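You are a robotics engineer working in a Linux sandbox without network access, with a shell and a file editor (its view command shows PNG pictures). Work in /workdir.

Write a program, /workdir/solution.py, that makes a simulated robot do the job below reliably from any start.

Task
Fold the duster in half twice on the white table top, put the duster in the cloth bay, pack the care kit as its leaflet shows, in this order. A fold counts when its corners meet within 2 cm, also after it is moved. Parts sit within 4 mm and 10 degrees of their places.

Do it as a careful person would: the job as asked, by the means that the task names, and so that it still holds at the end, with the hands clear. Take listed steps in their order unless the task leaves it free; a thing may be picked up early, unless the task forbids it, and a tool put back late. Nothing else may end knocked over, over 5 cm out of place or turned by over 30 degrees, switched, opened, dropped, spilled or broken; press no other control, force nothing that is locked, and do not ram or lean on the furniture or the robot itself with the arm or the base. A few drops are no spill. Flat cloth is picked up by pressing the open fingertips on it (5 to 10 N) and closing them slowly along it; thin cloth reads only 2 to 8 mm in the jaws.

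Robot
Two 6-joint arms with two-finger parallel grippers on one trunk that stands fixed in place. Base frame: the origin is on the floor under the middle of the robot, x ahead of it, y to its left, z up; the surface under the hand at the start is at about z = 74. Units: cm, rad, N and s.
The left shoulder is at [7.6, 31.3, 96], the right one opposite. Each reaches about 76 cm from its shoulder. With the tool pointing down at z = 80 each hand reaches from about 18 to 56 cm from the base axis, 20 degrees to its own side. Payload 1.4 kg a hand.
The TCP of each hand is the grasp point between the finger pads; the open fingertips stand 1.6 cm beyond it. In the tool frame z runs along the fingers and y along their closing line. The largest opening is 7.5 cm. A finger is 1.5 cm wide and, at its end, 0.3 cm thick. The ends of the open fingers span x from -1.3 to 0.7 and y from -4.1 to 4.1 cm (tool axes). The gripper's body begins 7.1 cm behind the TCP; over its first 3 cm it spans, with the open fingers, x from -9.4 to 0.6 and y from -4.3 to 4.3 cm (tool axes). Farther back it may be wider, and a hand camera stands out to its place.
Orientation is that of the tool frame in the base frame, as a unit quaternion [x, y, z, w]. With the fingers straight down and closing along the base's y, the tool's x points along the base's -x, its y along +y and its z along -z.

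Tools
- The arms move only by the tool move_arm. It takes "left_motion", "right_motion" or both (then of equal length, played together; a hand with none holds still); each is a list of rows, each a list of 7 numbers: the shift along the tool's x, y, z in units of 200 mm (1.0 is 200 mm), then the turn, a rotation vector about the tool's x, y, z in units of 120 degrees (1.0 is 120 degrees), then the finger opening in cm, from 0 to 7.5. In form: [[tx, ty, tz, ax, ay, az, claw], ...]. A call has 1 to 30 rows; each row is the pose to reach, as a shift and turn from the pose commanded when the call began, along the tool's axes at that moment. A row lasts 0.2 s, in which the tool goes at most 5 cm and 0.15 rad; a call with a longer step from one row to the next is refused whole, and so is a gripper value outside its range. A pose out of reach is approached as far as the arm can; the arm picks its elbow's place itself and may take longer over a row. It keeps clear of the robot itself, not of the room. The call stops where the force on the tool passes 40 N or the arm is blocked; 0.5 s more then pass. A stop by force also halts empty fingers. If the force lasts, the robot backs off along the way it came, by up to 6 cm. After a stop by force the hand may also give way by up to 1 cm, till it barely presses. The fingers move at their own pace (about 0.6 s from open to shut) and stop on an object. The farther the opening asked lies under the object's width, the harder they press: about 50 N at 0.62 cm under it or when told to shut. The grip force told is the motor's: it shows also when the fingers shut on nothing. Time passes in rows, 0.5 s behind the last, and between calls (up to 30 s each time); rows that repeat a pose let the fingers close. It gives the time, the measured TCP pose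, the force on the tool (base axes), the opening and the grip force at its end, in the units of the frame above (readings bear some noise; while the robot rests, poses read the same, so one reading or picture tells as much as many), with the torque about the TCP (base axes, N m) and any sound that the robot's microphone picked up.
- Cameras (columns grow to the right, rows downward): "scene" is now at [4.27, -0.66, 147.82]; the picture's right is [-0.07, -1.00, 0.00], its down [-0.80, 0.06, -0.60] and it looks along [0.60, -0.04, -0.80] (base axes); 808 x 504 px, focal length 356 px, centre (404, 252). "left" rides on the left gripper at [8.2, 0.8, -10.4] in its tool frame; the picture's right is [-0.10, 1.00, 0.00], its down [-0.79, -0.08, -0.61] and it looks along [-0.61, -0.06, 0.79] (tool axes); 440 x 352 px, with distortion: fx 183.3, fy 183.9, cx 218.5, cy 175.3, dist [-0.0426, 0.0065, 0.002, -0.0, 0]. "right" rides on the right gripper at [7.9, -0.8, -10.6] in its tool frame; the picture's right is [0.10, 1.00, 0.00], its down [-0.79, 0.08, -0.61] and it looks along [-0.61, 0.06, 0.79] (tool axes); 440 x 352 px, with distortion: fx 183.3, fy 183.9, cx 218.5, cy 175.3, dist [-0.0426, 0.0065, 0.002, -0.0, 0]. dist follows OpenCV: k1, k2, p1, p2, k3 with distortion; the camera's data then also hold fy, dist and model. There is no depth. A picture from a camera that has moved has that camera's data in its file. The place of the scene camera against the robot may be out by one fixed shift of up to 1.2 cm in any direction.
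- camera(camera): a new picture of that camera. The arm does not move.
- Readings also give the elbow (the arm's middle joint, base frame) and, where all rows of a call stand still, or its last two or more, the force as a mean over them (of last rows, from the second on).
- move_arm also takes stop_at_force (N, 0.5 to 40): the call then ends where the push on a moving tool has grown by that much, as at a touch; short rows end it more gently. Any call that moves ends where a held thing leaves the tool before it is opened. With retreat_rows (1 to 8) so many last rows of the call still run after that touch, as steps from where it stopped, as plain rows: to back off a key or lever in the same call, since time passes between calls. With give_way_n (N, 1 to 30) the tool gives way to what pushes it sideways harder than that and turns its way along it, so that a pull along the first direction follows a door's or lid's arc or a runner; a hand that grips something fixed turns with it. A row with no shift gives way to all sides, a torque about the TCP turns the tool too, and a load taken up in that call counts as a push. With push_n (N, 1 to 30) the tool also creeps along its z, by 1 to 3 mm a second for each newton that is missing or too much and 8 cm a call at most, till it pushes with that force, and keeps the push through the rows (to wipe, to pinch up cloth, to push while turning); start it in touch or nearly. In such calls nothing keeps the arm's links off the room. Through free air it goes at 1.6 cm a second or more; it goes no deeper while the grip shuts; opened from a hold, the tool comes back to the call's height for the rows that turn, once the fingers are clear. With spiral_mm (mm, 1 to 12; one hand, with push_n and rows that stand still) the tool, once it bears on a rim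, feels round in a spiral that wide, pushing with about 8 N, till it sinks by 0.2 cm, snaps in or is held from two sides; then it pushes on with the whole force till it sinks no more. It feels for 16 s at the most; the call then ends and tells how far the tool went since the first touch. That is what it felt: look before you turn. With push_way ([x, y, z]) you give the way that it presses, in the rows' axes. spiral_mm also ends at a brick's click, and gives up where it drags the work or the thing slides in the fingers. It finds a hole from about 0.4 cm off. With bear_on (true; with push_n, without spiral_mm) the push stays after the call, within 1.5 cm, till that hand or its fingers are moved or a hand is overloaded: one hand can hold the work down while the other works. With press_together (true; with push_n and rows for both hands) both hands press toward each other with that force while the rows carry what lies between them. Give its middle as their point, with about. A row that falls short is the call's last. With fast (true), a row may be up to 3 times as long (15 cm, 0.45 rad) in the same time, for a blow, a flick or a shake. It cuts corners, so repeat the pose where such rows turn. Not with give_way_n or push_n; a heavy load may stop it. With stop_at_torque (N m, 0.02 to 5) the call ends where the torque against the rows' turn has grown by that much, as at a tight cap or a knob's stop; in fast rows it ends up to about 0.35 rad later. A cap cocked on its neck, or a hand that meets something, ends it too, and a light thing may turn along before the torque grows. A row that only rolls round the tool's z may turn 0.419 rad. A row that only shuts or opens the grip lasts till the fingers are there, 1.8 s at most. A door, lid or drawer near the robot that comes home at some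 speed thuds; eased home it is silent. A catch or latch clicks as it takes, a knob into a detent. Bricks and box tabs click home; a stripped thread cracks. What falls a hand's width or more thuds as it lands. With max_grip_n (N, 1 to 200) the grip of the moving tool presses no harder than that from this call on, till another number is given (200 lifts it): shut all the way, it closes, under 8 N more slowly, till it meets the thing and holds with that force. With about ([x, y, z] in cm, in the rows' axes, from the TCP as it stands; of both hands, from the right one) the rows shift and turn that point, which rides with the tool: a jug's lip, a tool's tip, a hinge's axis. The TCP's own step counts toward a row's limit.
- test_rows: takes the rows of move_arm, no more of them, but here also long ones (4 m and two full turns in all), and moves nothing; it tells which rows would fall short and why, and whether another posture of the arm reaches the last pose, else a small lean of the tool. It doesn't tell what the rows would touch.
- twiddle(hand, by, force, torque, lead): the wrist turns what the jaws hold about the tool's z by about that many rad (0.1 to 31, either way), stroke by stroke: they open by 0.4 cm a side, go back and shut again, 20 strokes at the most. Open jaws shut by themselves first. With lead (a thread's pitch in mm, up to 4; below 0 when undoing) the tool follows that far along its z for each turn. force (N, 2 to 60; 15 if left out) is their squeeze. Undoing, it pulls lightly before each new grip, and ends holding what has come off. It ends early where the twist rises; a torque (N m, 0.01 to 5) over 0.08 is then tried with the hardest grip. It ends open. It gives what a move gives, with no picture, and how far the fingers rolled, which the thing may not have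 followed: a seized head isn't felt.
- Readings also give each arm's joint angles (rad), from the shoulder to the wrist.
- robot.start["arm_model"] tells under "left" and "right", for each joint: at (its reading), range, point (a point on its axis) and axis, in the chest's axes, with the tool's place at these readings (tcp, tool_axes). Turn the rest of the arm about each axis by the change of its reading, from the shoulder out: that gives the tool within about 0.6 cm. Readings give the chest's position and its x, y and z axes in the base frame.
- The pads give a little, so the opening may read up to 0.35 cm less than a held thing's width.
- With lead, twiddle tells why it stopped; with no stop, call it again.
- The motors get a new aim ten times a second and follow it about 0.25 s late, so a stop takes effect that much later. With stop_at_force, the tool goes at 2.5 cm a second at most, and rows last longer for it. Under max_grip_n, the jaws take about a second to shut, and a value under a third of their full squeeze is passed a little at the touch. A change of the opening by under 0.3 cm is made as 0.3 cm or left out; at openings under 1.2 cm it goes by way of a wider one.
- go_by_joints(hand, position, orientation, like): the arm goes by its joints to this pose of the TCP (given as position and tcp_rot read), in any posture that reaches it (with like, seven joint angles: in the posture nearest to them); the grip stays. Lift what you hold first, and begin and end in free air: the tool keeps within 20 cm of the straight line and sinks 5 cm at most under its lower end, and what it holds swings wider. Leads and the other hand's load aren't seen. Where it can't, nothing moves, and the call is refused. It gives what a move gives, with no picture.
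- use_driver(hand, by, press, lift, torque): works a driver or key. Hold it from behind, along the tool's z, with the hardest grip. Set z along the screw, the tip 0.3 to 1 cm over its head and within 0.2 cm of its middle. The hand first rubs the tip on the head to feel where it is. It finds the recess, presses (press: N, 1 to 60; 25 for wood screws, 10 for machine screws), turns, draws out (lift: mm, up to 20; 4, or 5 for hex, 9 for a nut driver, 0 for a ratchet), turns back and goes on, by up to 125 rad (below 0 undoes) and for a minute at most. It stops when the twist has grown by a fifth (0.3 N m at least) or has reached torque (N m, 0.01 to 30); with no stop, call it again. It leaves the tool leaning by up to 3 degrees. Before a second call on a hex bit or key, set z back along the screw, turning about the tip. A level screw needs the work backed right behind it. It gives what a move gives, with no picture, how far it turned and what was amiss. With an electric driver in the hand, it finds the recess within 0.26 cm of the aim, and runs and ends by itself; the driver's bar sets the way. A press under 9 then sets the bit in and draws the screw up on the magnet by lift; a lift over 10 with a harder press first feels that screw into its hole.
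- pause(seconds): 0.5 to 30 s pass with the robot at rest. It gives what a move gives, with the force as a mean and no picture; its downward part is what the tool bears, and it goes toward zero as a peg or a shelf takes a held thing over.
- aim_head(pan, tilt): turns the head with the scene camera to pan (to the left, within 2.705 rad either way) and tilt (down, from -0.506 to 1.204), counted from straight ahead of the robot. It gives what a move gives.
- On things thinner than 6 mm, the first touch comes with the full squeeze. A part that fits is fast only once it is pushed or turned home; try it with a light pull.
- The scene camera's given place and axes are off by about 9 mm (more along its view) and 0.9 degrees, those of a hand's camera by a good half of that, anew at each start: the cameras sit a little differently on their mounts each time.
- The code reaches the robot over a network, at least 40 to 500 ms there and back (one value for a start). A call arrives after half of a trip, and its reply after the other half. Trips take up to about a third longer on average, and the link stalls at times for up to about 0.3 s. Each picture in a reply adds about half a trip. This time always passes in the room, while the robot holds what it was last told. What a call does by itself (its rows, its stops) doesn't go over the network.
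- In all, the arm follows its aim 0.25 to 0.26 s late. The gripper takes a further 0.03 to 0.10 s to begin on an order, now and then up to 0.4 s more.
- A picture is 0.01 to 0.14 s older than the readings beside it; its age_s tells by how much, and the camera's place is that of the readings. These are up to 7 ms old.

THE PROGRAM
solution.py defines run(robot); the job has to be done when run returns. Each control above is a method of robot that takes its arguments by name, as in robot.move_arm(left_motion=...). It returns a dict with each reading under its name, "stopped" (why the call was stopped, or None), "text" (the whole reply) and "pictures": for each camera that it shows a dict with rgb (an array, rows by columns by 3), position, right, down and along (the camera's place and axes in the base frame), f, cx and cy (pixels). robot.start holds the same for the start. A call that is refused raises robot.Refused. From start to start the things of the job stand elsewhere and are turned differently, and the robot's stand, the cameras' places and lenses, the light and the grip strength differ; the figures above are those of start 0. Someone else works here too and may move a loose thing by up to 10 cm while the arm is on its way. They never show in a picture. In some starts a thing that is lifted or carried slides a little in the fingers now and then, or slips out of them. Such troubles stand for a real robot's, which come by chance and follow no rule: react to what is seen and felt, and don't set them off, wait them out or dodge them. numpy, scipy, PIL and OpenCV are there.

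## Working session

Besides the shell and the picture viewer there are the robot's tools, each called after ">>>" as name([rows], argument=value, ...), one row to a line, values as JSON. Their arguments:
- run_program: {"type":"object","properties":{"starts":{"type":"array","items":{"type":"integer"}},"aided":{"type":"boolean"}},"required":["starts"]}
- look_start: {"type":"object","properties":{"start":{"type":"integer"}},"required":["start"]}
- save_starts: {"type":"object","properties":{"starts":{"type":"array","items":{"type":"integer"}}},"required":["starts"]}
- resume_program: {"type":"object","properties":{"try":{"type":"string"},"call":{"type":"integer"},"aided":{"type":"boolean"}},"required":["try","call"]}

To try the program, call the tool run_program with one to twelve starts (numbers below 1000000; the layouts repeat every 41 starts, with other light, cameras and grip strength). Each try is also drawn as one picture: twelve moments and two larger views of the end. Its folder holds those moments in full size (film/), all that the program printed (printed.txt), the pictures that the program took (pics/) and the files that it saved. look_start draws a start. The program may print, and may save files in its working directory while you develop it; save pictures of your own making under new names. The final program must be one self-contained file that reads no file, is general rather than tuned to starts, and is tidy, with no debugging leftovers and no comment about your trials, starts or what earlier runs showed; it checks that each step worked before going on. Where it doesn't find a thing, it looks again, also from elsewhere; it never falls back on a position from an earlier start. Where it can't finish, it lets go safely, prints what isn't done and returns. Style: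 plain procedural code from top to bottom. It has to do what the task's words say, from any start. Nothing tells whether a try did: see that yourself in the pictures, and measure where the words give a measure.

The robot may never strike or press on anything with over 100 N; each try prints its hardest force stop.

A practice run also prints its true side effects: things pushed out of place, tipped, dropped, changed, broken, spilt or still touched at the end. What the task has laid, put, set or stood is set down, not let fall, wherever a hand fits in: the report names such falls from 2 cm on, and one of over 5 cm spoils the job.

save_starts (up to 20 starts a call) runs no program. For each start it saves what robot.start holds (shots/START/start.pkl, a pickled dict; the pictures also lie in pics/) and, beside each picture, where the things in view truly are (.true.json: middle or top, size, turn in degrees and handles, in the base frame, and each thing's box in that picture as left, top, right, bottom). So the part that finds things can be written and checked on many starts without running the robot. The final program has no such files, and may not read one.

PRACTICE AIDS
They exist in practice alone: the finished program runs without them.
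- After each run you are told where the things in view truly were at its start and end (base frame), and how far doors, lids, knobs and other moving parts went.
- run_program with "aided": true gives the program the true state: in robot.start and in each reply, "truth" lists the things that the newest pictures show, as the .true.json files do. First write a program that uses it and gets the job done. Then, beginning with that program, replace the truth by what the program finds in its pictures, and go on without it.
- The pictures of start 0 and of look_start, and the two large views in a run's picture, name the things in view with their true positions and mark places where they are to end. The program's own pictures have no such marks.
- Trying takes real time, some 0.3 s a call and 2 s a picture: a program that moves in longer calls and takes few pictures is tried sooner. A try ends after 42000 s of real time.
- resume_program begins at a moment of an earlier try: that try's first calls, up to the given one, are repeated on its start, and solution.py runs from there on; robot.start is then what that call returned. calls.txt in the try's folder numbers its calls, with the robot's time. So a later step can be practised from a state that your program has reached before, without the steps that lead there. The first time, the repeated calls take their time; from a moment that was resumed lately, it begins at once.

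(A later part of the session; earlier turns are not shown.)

```bash
cd /workdir/dev; cat e_cloth.py | head -520
```

```text
# ---------------------------------------------------------------- seeing the duster

CLOTH = 28.8
CLOTH_Z = TABLE_Z + 0.15
SPACING = 0.25


def cloth_mask(view, pale=False):
    """Which pixels show the orange duster. Seen at a flat angle it is pale; against the caddy's card it must not be."""
    view = leaving_out(view, [placed(PARTS[name]["edges"][0], pose) for name, pose in S["parts"].items()])
    caddy = np.vstack([placed(CADDY["edges"][0] * [1, 1, up], S["caddy"]) for up in (0, 1)])
    off_caddy = leaving_out(view, [caddy])["free"] > 0
    red, yellow, _ = np.moveaxis(cv2.GaussianBlur(view["tones"], (0, 0), 0.6), -1, 0)
    core = (red > 0.26) & (red < 0.72) & (yellow > np.where(off_caddy, 0.3 if pale else 0.52, 0.6))
    core = cv2.dilate(cv2.morphologyEx(np.uint8(core), cv2.MORPH_OPEN, np.ones((2, 2))), np.ones((5, 5)))
    return core * (red + yellow > np.where(off_caddy, 0.45 if pale else 0.55, 0.9)) * view["free"]


def cloth_outline(view):
    """The duster's outline on the table, anticlockwise in even steps; or None."""
    x, y = (middle + np.arange(-half, half, 0.125) for middle, half in zip(S["table"], TABLE_HALF + 2))
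    places = np.stack(np.broadcast_arrays(x, y[:, None], CLOTH_Z), -1)
    covered = sample(np.float32(cloth_mask(view)), project(view, places), 0)
    contours = cv2.findContours(np.uint8(cv2.GaussianBlur(covered, (0, 0), 1.0) > 0.45), cv2.RETR_EXTERNAL,
                                cv2.CHAIN_APPROX_NONE)[0]
    largest = max(contours, key=cv2.contourArea, default=None)
    if largest is None or cv2.contourArea(largest) < 12 * 64:
        return None
    points = places[largest[:, 0, 1], largest[:, 0, 0], :2]
    points = points if cv2.contourArea(largest, oriented=True) > 0 else points[::-1]
    points = sum(np.roll(points, shift, 0) for shift in (-1, 0, 1)) / 3
    way = np.append(0, np.cumsum(np.linalg.norm(np.diff(points, axis=0), axis=1)))
    return np.stack([np.interp(np.arange(0, way[-1], SPACING), way, column) for column in points.T], 1)


def area_of(outline):
    return cv2.contourArea(np.float32(outline))


def see_cloth(tag=""):
    """The duster's outline from the head; if it does not show there, from the hands that are free."""
    view = look("scene")
    outline = cloth_outline(view)
    top(tag, view, outline)  # DEV
    for hand in SIDE:
        if outline is None and not any(map(has_cloth, SIDE)):
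            views = overviews(at(S["zone"] + [8, 20 * SIDE[hand]], TABLE_Z), hand)
            outlines = [cloth_outline(view) for view in views]
            outline = max((one for one in outlines if one is not None), key=area_of, default=None)
    if outline is None:
        raise Failed("the duster is not to be found")
    return outline


def line_of(points):
    """The line through these points: a point on it, its direction, and their mean distance from it."""
    _, sizes, axes = np.linalg.svd(points - points.mean(0), full_matrices=False)
    return points.mean(0), axes[0] * np.sign(axes[0] @ (points[-1] - points[0])), sizes[1] / math.sqrt(len(points))


def leg_of(outline, corner, way, first, last):
    """The outline between two distances from a corner, anticlockwise (way 1) or clockwise."""
    return outline[(corner["index"] + int(way) * np.arange(round(first / SPACING), round(last / SPACING))) % len(outline)]


def corner_at(outline, index, first, last):
    """The corner at this point of the outline, judged by its legs between two distances from there: its tip, the way
    into the cloth, and a flaw below 1 if it is square. Legs that begin farther off pass over a dog-ear."""
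    corner = {"index": index, "tip": outline[index], "legs": last}
    (a, along_a, rough_a), (b, along_b, rough_b) = (line_of(leg_of(outline, corner, way, first, last)) for way in (1, -1))
    angle = wrap(angle_of(along_b) - angle_of(along_a))
    corner["inward"] = heading(angle_of(along_a) + angle % (2 * math.pi) / 2)
    if not 0.6 < angle < 2.5:
        return dict(corner, flaw=9.0)
    crossing = a + along_a * np.linalg.solve(np.column_stack([along_a, -along_b]), b - a)[0]
    blunt = max(0.0, norm(crossing - corner["tip"]) - first + 0.55)
    flaw = norm([(angle - math.pi / 2) / 0.5, max(rough_a, rough_b) / 0.25, blunt / 0.9, 0.6 * (first > 1)])
    tip = corner["tip"] + (crossing - corner["tip"]) * (flaw < 1) * (1.0 if first > 1 else 0.5)
    return dict(corner, tip=tip, flaw=flaw, ear=math.sqrt(2) * np.linalg.norm(outline - tip, axis=1).min())


def corners_of(outline):
    """The corners at all points where the outline sticks out."""
    ahead, behind = np.roll(outline, -8, 0) - outline, outline - np.roll(outline, 8, 0)
    bend = np.arctan2(behind[:, 0] * ahead[:, 1] - behind[:, 1] * ahead[:, 0], (ahead * behind).sum(1))
    sharpest = np.max([np.roll(bend, shift) for shift in range(-7, 8)], 0)
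    legs = [(0.75, 4.75), (2.75, 7.0)] + [(5.5, 11.0)] * (openness(outline) > 0.76)
    return [min((corner_at(outline, i, *leg) for leg in legs), key=lambda corner: corner["flaw"])
            for i in np.nonzero((bend == sharpest) & (bend > 0.6))[0]]


def corner_in(view, corner, reach, z=CLOTH_Z):
    """Fits a right angle to the duster in a close picture, within reach of this corner. Gives it, or None."""
    legs = corner.get("legs", 4.75)
    steps = np.arange(-reach - legs - 1.5, reach + legs + 1.5, 0.1)
    pixels = project(view, np.stack(np.broadcast_arrays(corner["tip"][0] + steps, corner["tip"][1] + steps[:, None], z), -1))
    free = sample(view["free"], pixels, 0)
    inside = cv2.GaussianBlur((2 * sample(np.float32(cloth_mask(view, True)), pixels, 0) - 1) * free, (0, 0), 2.0)
    shifts, best = grid((-reach, -reach), (reach, reach), 0.1), (0.55, None)
    lengths, depths = np.repeat(np.linspace(0.18, 0.95, 13) * legs, 6), np.tile(np.linspace(-0.75, 0.75, 6), 13)
    for turn in np.linspace(-8, 8, 13) / legs ** 2:
        a, b = (heading(angle_of(corner["inward"]) + turn + side * math.pi / 4) for side in (1, -1))
        probes = np.vstack([np.outer(lengths, a) + np.outer(depths, b), np.outer(lengths, b) + np.outer(depths, a)])
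        scores = (sample(inside, (shifts[:, None] + probes - steps[0]) / 0.1) * np.tile(np.sign(depths), 2)).mean(1)
        scores -= 0.02 * np.linalg.norm(shifts, axis=1) + 0.05 * abs(turn)
        if scores.max() > best[0]:
            shift = shifts[scores.argmax()]
            blunt = sample(inside, (shift + np.array([[1.1, 1.1], [1.7, 0.5], [0.5, 1.7]]) @ [a, b] - steps[0]) / 0.1).mean() < 0
            best = (scores.max(), dict(corner, tip=corner["tip"] + shift, inward=unit(a + b), blunt=blunt, fit=scores.max()))
    found = best[1] or corner  # DEV
    keep(view, view["name"] + "_corner", [at(found["tip"] + 3 * k * heading(angle_of(found["inward"]) + s * math.pi / 4), z) for k in (0, 1) for s in (1, -1)])  # DEV
    print("corner", view["name"], "%.2f" % best[0], corner["tip"], found["tip"] - corner["tip"], "%.2f" % wrap(angle_of(found["inward"]) - angle_of(corner["inward"])), near_corner(found["tip"]), "BLUNT" * int(found.get("blunt", 0)))  # DEV
    return best[1]


def rectangle_of(outline):
    """The rectangle round an outline: its middle, its long side's heading (ahead or to the right), length and width."""
    middle, sizes, angle = cv2.minAreaRect(np.float32(outline))
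    angle = wrap(math.radians(angle + 90 * (sizes[1] > sizes[0])) + math.pi / 4, math.pi) - math.pi / 4
    return np.array(middle), angle, max(sizes), min(sizes)


def openness(outline):
    return area_of(outline) / CLOTH ** 2


# ---------------------------------------------------------------- holding the duster

# A scoop has one fingertip on the table this far outside an edge, and the other on the cloth this far inside it.
OUTSIDE, DEEP = 1.2, 4.0
# The hands scoop an edge this far in from its corners, and pinch a corner this far from its tip.
INSET, OFF_TIP = 1.5, 2.7
# Held by a hem, the duster hangs this long.
HANGS = 25.8
# One layer reads less than this between the fingers when it is pinched from above, and when it is scooped.
TOP_LAYER, ONE_LAYER = 0.225, 0.26
# Laying an end down, the fingers trail by this angle and stop this far short of its place.
TRAIL, HELD = 0.65, 2.3
# The hands keep an edge taut by drawing this much apart.
TAUT = 0.6


class LostHold(Exception):
    """The duster is not in the fingers as it should be."""


def has_cloth(hand):
    return S["grip"][hand] < 0.5 and gap(hand) > max(0.07, S["grip"][hand] + 0.03)


def tip_of(hand):
    return placed(TIP, S["pose"][hand])


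def between_hands():
    return (tip_of("left") - tip_of("right"))[:2]


def holding(hand, spot, height, R, towards=None):
    """The pose with the fingertips at this height over spot, leaning outwards as far as the reach needs."""
    tip = at(spot, S["felt table"][hand] + height)
    axis = at(left_of(heading(bearing(hand, spot)) if towards is None else towards), 0)
    for lean in np.arange(0, 1.2, 0.025):
        leant = rot(-lean * axis) @ R
        if margin(hand, tip - leant @ TIP, leant, slice(1, 4)) > 0.1:
            break
    return tip - leant @ TIP, leant


def pitch_for(span):
    """How far two hands that face each other lean apart, with their fingertips this far from each other."""
    return max(0.22, 1.12 - 0.045 * span)


def facing(end, ahead, span, stations):
    """The ways of both hands, facing each other across a line that runs ahead to end, through stations: how far
    short of that end, how high, and how much the fingers trail."""
    along = left_of(ahead)
    return {hand: [holding(hand, end + side * span / 2 * along - short * ahead, height,
                           rot(at(along * sum(trail), 0)) @ tool(angle_of(-side * along), pitch_for(span)), ahead)
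                   for short, height, *trail in stations] for hand, side in SIDE.items()}


def abreast(stations, span):
    """The same over the zone, through stations (how far from its near end, how high)."""
    return facing(S["zone"], heading(0), span, [(-x, height) for x, height in stations])


def in_caddy_frame(spots):
    return (spots - S["caddy"][0][:2]) @ S["caddy"][1][:2, :2]


def level_at(spot):
    """How high over the table the duster rests at this spot."""
    x, y = in_caddy_frame(spot)
    if abs(x) > CADDY_HALF[0] or abs(y) > CADDY_HALF[1]:
        return 0.0
    return FLOOR_Z if x > BAY_X - BAY_HALF else FOAM_Z


def cloth_obstacles():
    """What a hand has to keep off when it reaches for the duster, which may lie on the caddy or in its bay."""
    things = obstacles(("duster", "caddy", "bay"))
    pieces = [(-11, 0, 6.35, 11, FOAM_Z - 0.6)] + [(BAY_X + 10.8 * x, 10.8 * y, 0.5 + 10.5 * abs(y), 0.5 + 10.5 * abs(x), RIM_Z)
                                                   for x, y in ((1, 0), (-1, 0), (0, 1), (0, -1))]
    for k, (x, y, half_x, half_y, height) in enumerate(pieces):
        things[k] = (chain(S["caddy"], (np.array([x, y, 0]), np.eye(3))), np.array([half_x, half_y, height]), False)
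    return things


def pinching(hand, spot, yaws, pitch):
    """The first pose with both fingertips on spot, closing across one of yaws and clear of everything; or None."""
    things = cloth_obstacles()
    for yaw in yaws:
        for lean in sorted(pitch + np.arange(-0.7, 0.6, 0.1), key=lambda lean: abs(lean - pitch - 0.01)):
            R = tool(yaw, lean)
            pose = (at(spot, TABLE_Z + level_at(spot) + 0.7 * abs(math.sin(lean))) - R @ TIP, R)
            if -0.55 < lean < 0.75 and min(margin(hand, *raised(pose, up)) for up in (0, 5)) > 0.08 and \
                    clearance(placed(hand_points(5.5), raised(pose, 0.3)), things) > 0.6 and has_room(hand, pose):
                return pose
    return None


def hold_at(hand, spot, yaws, pitch, opening=DEEP + OUTSIDE, corner=None, still=(0, 0)):
    """A plan for a pinch, or None if the hand cannot get there. The hand's camera will aim it by the corner. The
    finger on the side that still points to keeps its place while they close."""
    pose = pinching(hand, spot, yaws, pitch)
    return pose and {"pose": pose, "spot": spot, "yaws": np.array(yaws), "pitch": pitch, "opening": opening,
                     "corner": corner, "still": np.array(still)}


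def corner_hold(hand, corner, way, pitch, inset, depth, outside=OUTSIDE):
    """The plan for pinching the edge that leaves a corner anticlockwise (way 1) or clockwise: inset along that edge,
    with one fingertip at this depth inside it and the other one outside."""
    along, inward = (heading(angle_of(corner["inward"]) + side * way * math.pi / 4) for side in (-1, 1))
    return hold_at(hand, corner["tip"] + along * inset + inward * (depth - outside) / 2,
                   angle_of(along) + np.array([0, 0.25, -0.25]), pitch, depth + outside, corner, inward * (outside > 0))


def fit_together(holds):
    """Whether both hands can take their holds, and the poses a little higher, without meeting each other."""
    if not all(holds.values()):
        return False
    poses = {hand: holds[hand]["pose"] for hand in SIDE}
    clouds = [placed(hand_points(5.5), pose) for pose in poses.values()]
    nearer = 0.5 * unit(poses["right"][0] - poses["left"][0]) - [0, 1.2, 0]
    places = {hand: [poses[hand][0] + nearer * side * inward + UP * up
                     for inward, up in ((-6, 14), (1, 14), (1, 9), (1, 5), (1, 0.5))] for hand, side in SIDE.items()}
    ways = {hand: [(p, reachable_pose(hand, p, wrist_angles(hand, *poses[hand]))) for p in places[hand]] for hand in SIDE}
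    return cKDTree(clouds[0]).query(clouds[1])[0].min() > 2.5 and accepted(ways)


def approach(goals):
    """Takes the empty hands over everything to these poses; one after the other if they meet on the way."""
    ways = {hand: way_over(hand, goal) for hand, goal in goals.items()}
    if not travel({hand: way[:1] * (max(map(len, ways.values())) - len(way)) + way for hand, way in ways.items()}):
        withdraw([hand for hand in SIDE if not has_cloth(hand)])
        if not all(go_over(hand, goal) for hand, goal in sorted(goals.items(), key=lambda pair: -pair[1][0][0])):
            raise LostHold


def press(frames, force, **options):
    """Runs the rows with the fingertips pressed on what lies under them."""
    down = np.mean([R.T @ -UP for _, R, _ in frames[0].values()], 0)
    return play(frames, push_n=force, push_way=[float(v) for v in unit(down)], **options)


def give_of(hand, pose):
    """How far a pressed arm gives: outwards, and along its fingers."""
    return 0.018 * (pose[0] - BASE[hand])[:2] + 1.3 * pose[1][:2, 2]


def bear_evenly(poses, force):
    """Presses the open fingertips down at these poses and rolls the hands till both tips bear alike."""
    shifts = {hand: -give_of(hand, pose) for hand, pose in poses.items()}
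    turns = {hand: at(0.025 * left_of(heading(bearing(hand, p))), 0) for hand, (p, R) in poses.items()}
    gains, levers = {hand: 0.02 for hand in poses}, {hand: 0.0 for hand in poses}
    for rows in (7, 3, 3, 3, 3, 3):
        press([{hand: (S["aim"][hand][0] + at(shifts[hand] * share, -0.04 * (k + 1)),
                       rot(turns[hand] * share) @ S["aim"][hand][1], S["grip"][hand]) for hand in poses}
               for k, share in enumerate(np.linspace(0, 1, rows) if rows > 3 else np.ones(rows))], force)
        bearing_well = []
        for hand, pose in poses.items():
            axis = unit(np.cross(pose[1][:, 1], UP))
            twist, load = axis @ S["last"][hand + "_wrist_torque"], S["last"][hand + "_ft_force"][2]
            lever = np.clip(100 * twist / max(load, 3.0) / (S["grip"][hand] / 2), -1, 1)
            gains[hand] *= 0.55 if lever * levers[hand] < -0.1 else 1.0
            shifts[hand], turns[hand] = 0.5 * (placed(TIP, pose) - tip_of(hand))[:2], gains[hand] * lever * axis
            levers[hand] = lever
            bearing_well.append(abs(lever) < 0.45 and load > 0.7 * force)
            print("   bear", hand, "%.2f" % lever, load, -2 * shifts[hand])  # DEV
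        if all(bearing_well):
            break
    for hand, pose in poses.items():
        S["felt table"][hand] = TABLE_Z + np.clip((tip_of(hand) - placed(TIP, pose))[2] - 0.1, -0.7, 0.7)


def pinch(holds, force, lead):
    """Pinches up the cloth as planned and lifts it a little. A fingertip sticks on the table, so the soft arms can be
    told to go inwards by lead beforehand, and to lean that way."""
    poses, openings = ({hand: hold[key] for hand, hold in holds.items()} for key in ("pose", "opening"))
    if not play(rows_through([{hand: (*raised(pose, up), openings[hand]) for hand, pose in poses.items()}
                              for up in (3.0, 1.2, 0.8)], 3.0)):
        raise LostHold
    behind = {hand: np.clip(S["aim"][hand][0] - S["pose"][hand][0], -0.8, 0.8) for hand in poses}
    play([{hand: (p + behind[hand] * [1, 1, 0.5] + UP * 0.5, R, openings[hand]) for hand, (p, R) in poses.items()}] * 2)
    bear_evenly(poses, force)
    down = {hand: tip_of(hand) - placed(TIP, pose) for hand, pose in poses.items()}  # DEV
    for _ in range(3):
        openings = {hand: min(openings[hand], gap(hand)) * (gap(hand) > 0.5) for hand in poses}
        shares = [0, 0] * (lead > 0) + [*np.linspace(0, 1, round(max(openings.values()) / 0.4) + 1), 1]
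        if press([{hand: (S["aim"][hand][0] + at(holds[hand]["still"] * (lead + share * opening / 2), -0.04 * (k + 1)),
                          rot(at(0.01 * lead * left_of(holds[hand]["still"]), 0)) @ S["aim"][hand][1],
                          float(opening * (1 - share))) for hand, opening in openings.items()}
                  for k, share in enumerate(shares)], force):
            break
        lead = 0.0
    S["grip"].update({hand: 0.0 for hand in poses})
    got = {hand: tip_of(hand) - placed(TIP, pose) for hand, pose in poses.items()}  # DEV
    play(rows_through([{hand: (*raised(S["aim"][hand], 4.0), 0.0) for hand in poses}] * 2, 2.0))
    resync(*poses)
    if max(map(gap, poses)) > 0.5:
        set_grip(poses, [0.0] * 4)
    picture(list(poses)[0])  # DEV
    for hand in poses: print("   pinch", hand, placed(TIP, poses[hand])[:2], "open %.1f" % holds[hand]["opening"], "down", down[hand], "got", got[hand], "gap", gap(hand), near_corner3(tip_of(hand)))  # DEV


def aimed(hand, hold, layers, reach=2.5):
    """The same plan after a look with the hand's camera; None if the duster is no longer there, or its corner is
    not found where several layers are to be taken."""
    view, corner, spot = look(hand), hold["corner"], hold["spot"]
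    z = CLOTH_Z + 0.1 * (layers - 1) + level_at(spot)
    seen = corner and corner_in(view, corner, reach, z)
    if seen is None:
        pixels = project(view, np.column_stack([grid(spot - 3.5, spot + 3.5, 0.5), np.full(225, z)]))
        covered = sample(np.float32(cloth_mask(view, True)), pixels, 0).sum()
        return hold if covered >= 0.15 * sample(view["free"], pixels, 0).sum() and layers == 1 else None
    turn = wrap(angle_of(seen["inward"]) - angle_of(corner["inward"]))
    R = rot([0, 0, turn])[:2, :2]
    return hold_at(hand, seen["tip"] + R @ (spot - corner["tip"]), hold["yaws"] + turn, hold["pitch"], hold["opening"],
                   seen, R @ hold["still"]) or (hold if layers == 1 else None)


def hovering(hold):
    """The pose over a hold from which the hand's camera also sees its corner."""
    p, R = hold["pose"]
    to_corner = hold["corner"]["tip"] - hold["spot"] if hold["corner"] else np.zeros(2)
    return p + at(unit(to_corner) * max(0.3 * norm(to_corner), norm(to_corner) - 2.5), 5.0), R


def next_try(hold, layers, too_thick):
    """The plan after a pinch that got nothing: it reaches farther in; or that got too much: it moves along the edge."""
    if too_thick:
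        return dict(hold, opening=hold["opening"] - 0.5, spot=hold["spot"] + 2 * heading(hold["yaws"][0]))
    more, steady = (0.8, 0.5) if layers == 1 else (0.1 * layers, 1.0)
    return dict(hold, opening=min(OPEN, hold["opening"] + more), spot=hold["spot"] + more / 2 * hold["still"],
                still=steady * hold["still"])


def take_up(holds, force=6, layers=1):
    """The hands go to their holds and pinch up the duster, trying again where they get nothing, or more than the top
    layer that they were meant to take. Gives the holds taken."""
    S["grip"].update({hand: hold["opening"] for hand, hold in holds.items()})
    approach({hand: hovering(hold) for hand, hold in holds.items()})
    hands = list(holds)
    for tries in range(3 + 2 * (layers > 1)):
        holds = dict(holds, **{hand: aimed(hand, holds[hand], layers) for hand in hands})
        if not all(holds.values()):
            break
        pinch({hand: holds[hand] for hand in hands}, force, 1.6 * (layers == 2))
        too_thick = [hand for hand in hands if tries < 2 and holds[hand]["corner"] and not holds[hand]["still"].any()
                     and gap(hand) > TOP_LAYER]
        if too_thick:
            print("   too thick", too_thick)  # DEV
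            travel({hand: [raised(S["aim"][hand], -1.8)] for hand in too_thick}, 1.0)
            let_go(*too_thick, wide=4.0)
        hands = [hand for hand in holds if not has_cloth(hand) or gap(hand) < 0.12 * (layers > 1)]
        if not hands:
            return holds
        holds.update({hand: next_try(holds[hand], layers, hand in too_thick) for hand in hands})
        play([{hand: (*hovering(holds[hand]), holds[hand]["opening"]) for hand in hands}] * 3)
    raise LostHold


def carry_cloth(ways, step=3.0):
    """Takes the hands that hold the duster along their ways. After a stop they go on if they still hold it."""
    frames = rows_through(frames_along(ways, step))
    for _ in range(4):
        if play(frames) or not all(map(has_cloth, ways)):
            break
        nearest = np.argmin([sum(norm(frame[hand][0] - S["pose"][hand][0]) for hand in ways) for frame in frames])
        frames = frames[min(nearest + 2, len(frames) - 1):]
    if not all(has_cloth(hand) and norm(way[-1][0] - S["pose"][hand][0]) < 8 for hand, way in ways.items()):
        raise LostHold


def let_go(*hands, wide=3.0):
    """Opens the fingers close over the table and lifts them off the cloth."""
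    play([{hand: (*raised(S["aim"][hand], 0.05 * k), wide * min(k, 5) / 5) for hand in hands} for k in range(1, 7)])
    travel({hand: [raised(S["aim"][hand], 7.0)] for hand in hands}, step=2.5)


def withdraw(hands=tuple(SIDE)):
    """Takes the hands up and apart, then out of the head's view."""
    ways = {}
    for hand in hands:
        p, R = S["aim"][hand]
        if abs(p[1]) < 40:
            away = p + [max(0.0, 28 - p[0]), 8 * SIDE[hand], 7 * (p[2] < 92)]
            ways[hand] = [(away, wrist_pose(hand, away, wrist_angles(hand, p, R)))]
    if ways:
        travel(ways)
    park(*hands)


def trailing_way(hand):
    """A way that lifts the duster off the table and draws it across the zone, so that its farthest corner trails."""
    side, here = SIDE[hand], tip_of(hand)[:2]
    first, last = S["zone"] + [7, -16 * side], S["zone"] + [12, 18 * side]
    way = [(here, 8 + 2 * level_at(here)), (0.6 * here + 0.4 * (S["zone"] + [12, 0]), 28), (first + [2, 6 * side], 39), (first, 39),
           (0.9 * first + 0.1 * last, 34), (0.1 * first + 0.9 * last, 4), (last, 2)]
    return [holding(hand, spot, height, tool(-0.7 * side, 0.3)) for spot, height in way]


def lay_aside():
    """After a mishap: lays down in the zone what a hand still holds, and takes the hands away."""
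    resync(*SIDE)
    holders = [hand for hand in SIDE if has_cloth(hand)]
    high = any(tip_of(hand)[2] > TABLE_Z + 8 for hand in holders)
    if len(holders) == 2 and high:
        travel(abreast([(2, 20), (20, 2)], max(11.0, norm(between_hands()) - 1)))
    empty = [hand for hand in SIDE if hand not in holders]
    S["grip"].update({hand: 3.0 for hand in empty})
    withdraw(empty)
    if len(holders) == 1 and high:
        travel({holders[0]: trailing_way(holders[0])})
    if holders:
        travel({hand: [raised(S["aim"][hand], min(0.0, TABLE_Z + level_at(tip_of(hand)[:2]) + 2 - tip_of(hand)[2]))]
                for hand in holders})
        let_go(*holders)
    withdraw()


# ---------------------------------------------------------------- spreading the duster

def hanging_stations(x):
    """Stations that lift the duster from where the hands hold it till it hangs free at x."""
    here = (tip_of("left") + tip_of("right"))[0] / 2 - S["zone"][0]
    return [(0.85 * here + 0.15 * x, 13), (0.4 * here + 0.6 * x, 25), (x, HANGS + 4)]


def lay_out(span, length=None):
    """Lifts the duster by both hands and lays it down going away from the robot, so that its lower end trails.
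    If it is not known how long it hangs, the hands first draw it taut."""
    first, last = (max(21.0 - S["zone"][0], -7), (1.5, 1.6)) if length else (-4.0, (3, 2.2))
    carry_cloth(abreast(hanging_stations(first), span))
    while span - norm(between_hands()) < 1.2 and span < 40 and not length:
        span += 2.5
        carry_cloth(abreast([(first, HANGS + 4)], span))
    if not length:
        span = norm(between_hands())
        length = HANGS - 6 * (span > 31)
    print("taut at", round(norm(between_hands()), 1), gap("left"), gap("right"))  # DEV
    # The lower end first only grazes the table, so that it trails and does not tuck under.
    graze = [(first, length + 0.8)] * 4 + [(5, length - 0.9), (9, length - 3)]
    carry_cloth(abreast(graze + [(length + last[0], last[1])], span), 2.0)
    S["trailing"] = S["zone"]


def edge_hold(hand, corner, way, pitch, top_only):
    """The plan for taking an edge at its corner, or beside a dog-ear. With both fingertips on the cloth it takes only
    the top layer."""
    inset = corner["ear"] + 1 if corner.get("ear", 0) > 2.4 else INSET
    return corner_hold(hand, corner, way, pitch, *((inset + 0.6, 5.7, -0.5) if top_only else (inset, DEEP)))


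def by_edge(outline, corners):
    """Hangs the duster by the corners of an edge that faces the robot. If it lay open, it is then folded in half;
    else it is laid out again."""
    top_only, pitch = openness(outline) < 0.6, pitch_for(norm(corners["left"]["tip"] - corners["right"]["tip"]) - 2 * INSET)
    holds = {hand: edge_hold(hand, corner, SIDE[hand], pitch, top_only) for hand, corner in corners.items()}
    if not fit_together(holds):
        return False
    top("edge", pts=[hold["spot"] for hold in holds.values()], outline=outline); print("EDGE", top_only)  # DEV
    if openness(outline) > 0.72: mark("edge%d" % _N[0])  # DEV
    seen = [hold["corner"] for hold in take_up(holds).values()]
    length, span = norm(seen[0]["tip"] - seen[1]["tip"]), norm(between_hands())
    whole = openness(outline) > 0.72 and length > CLOTH - 0.6 and span > 25 and not any(corner.get("blunt", True) for corner in seen)
    print("   edge %.2f span %.2f" % (length, span), whole, gap("left"), gap("right"))  # DEV
    if not (whole and max(map(gap, SIDE)) < ONE_LAYER and first_fold(span + TAUT)):
        lay_out(span, HANGS - top_only)
        smooth_far_hem()
    return True


def smooth_far_hem():
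    """Lets go of the hem by which the duster was laid out, and pats its corners flat."""
    held = (tip_of("left") + tip_of("right"))[:2] / 2
    slip_off(heading(0), min(5.0, S["table"][0] + 9 - held[0]))
    far = {hand: corner_in(look(hand), corner, 2.0) for hand, corner in end_corners(held + [HELD, 0], heading(0), CLOTH).items()}
    print("SMOOTH", tr())  # DEV
    if any(far.values()):
        pat({hand: corner for hand, corner in far.items() if corner})


def turn_out(near, far, holds, mirrored):
    """The near hand takes a corner, the other one the edge beside it. They hang the duster and lay it out sideways,
    so that the corner's other edge comes to face the robot."""
    take_up(holds)
    side, span = SIDE[near], np.clip(norm(between_hands()), 17.0, 19.5)
    across, out = heading(-0.44 * side), heading(1.13 * side)
    inner = np.array([max(32.5, S["zone"][0] + 3), max(-10.0, S["table"][1] - 7) if near == "left" else 10.0])
    start, way = (inner - out * 2, out) if mirrored else (inner + out * (HANGS + 3), -out)

    def ways(stations):
        return {near: [holding(near, spot, height, tool(angle_of(across), 0.3)) for spot, height in stations],
                far: [holding(far, spot + span * across, max(height, 3.5), tool(bearing(far, spot + span * across)))
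                      for spot, height in stations]}
```

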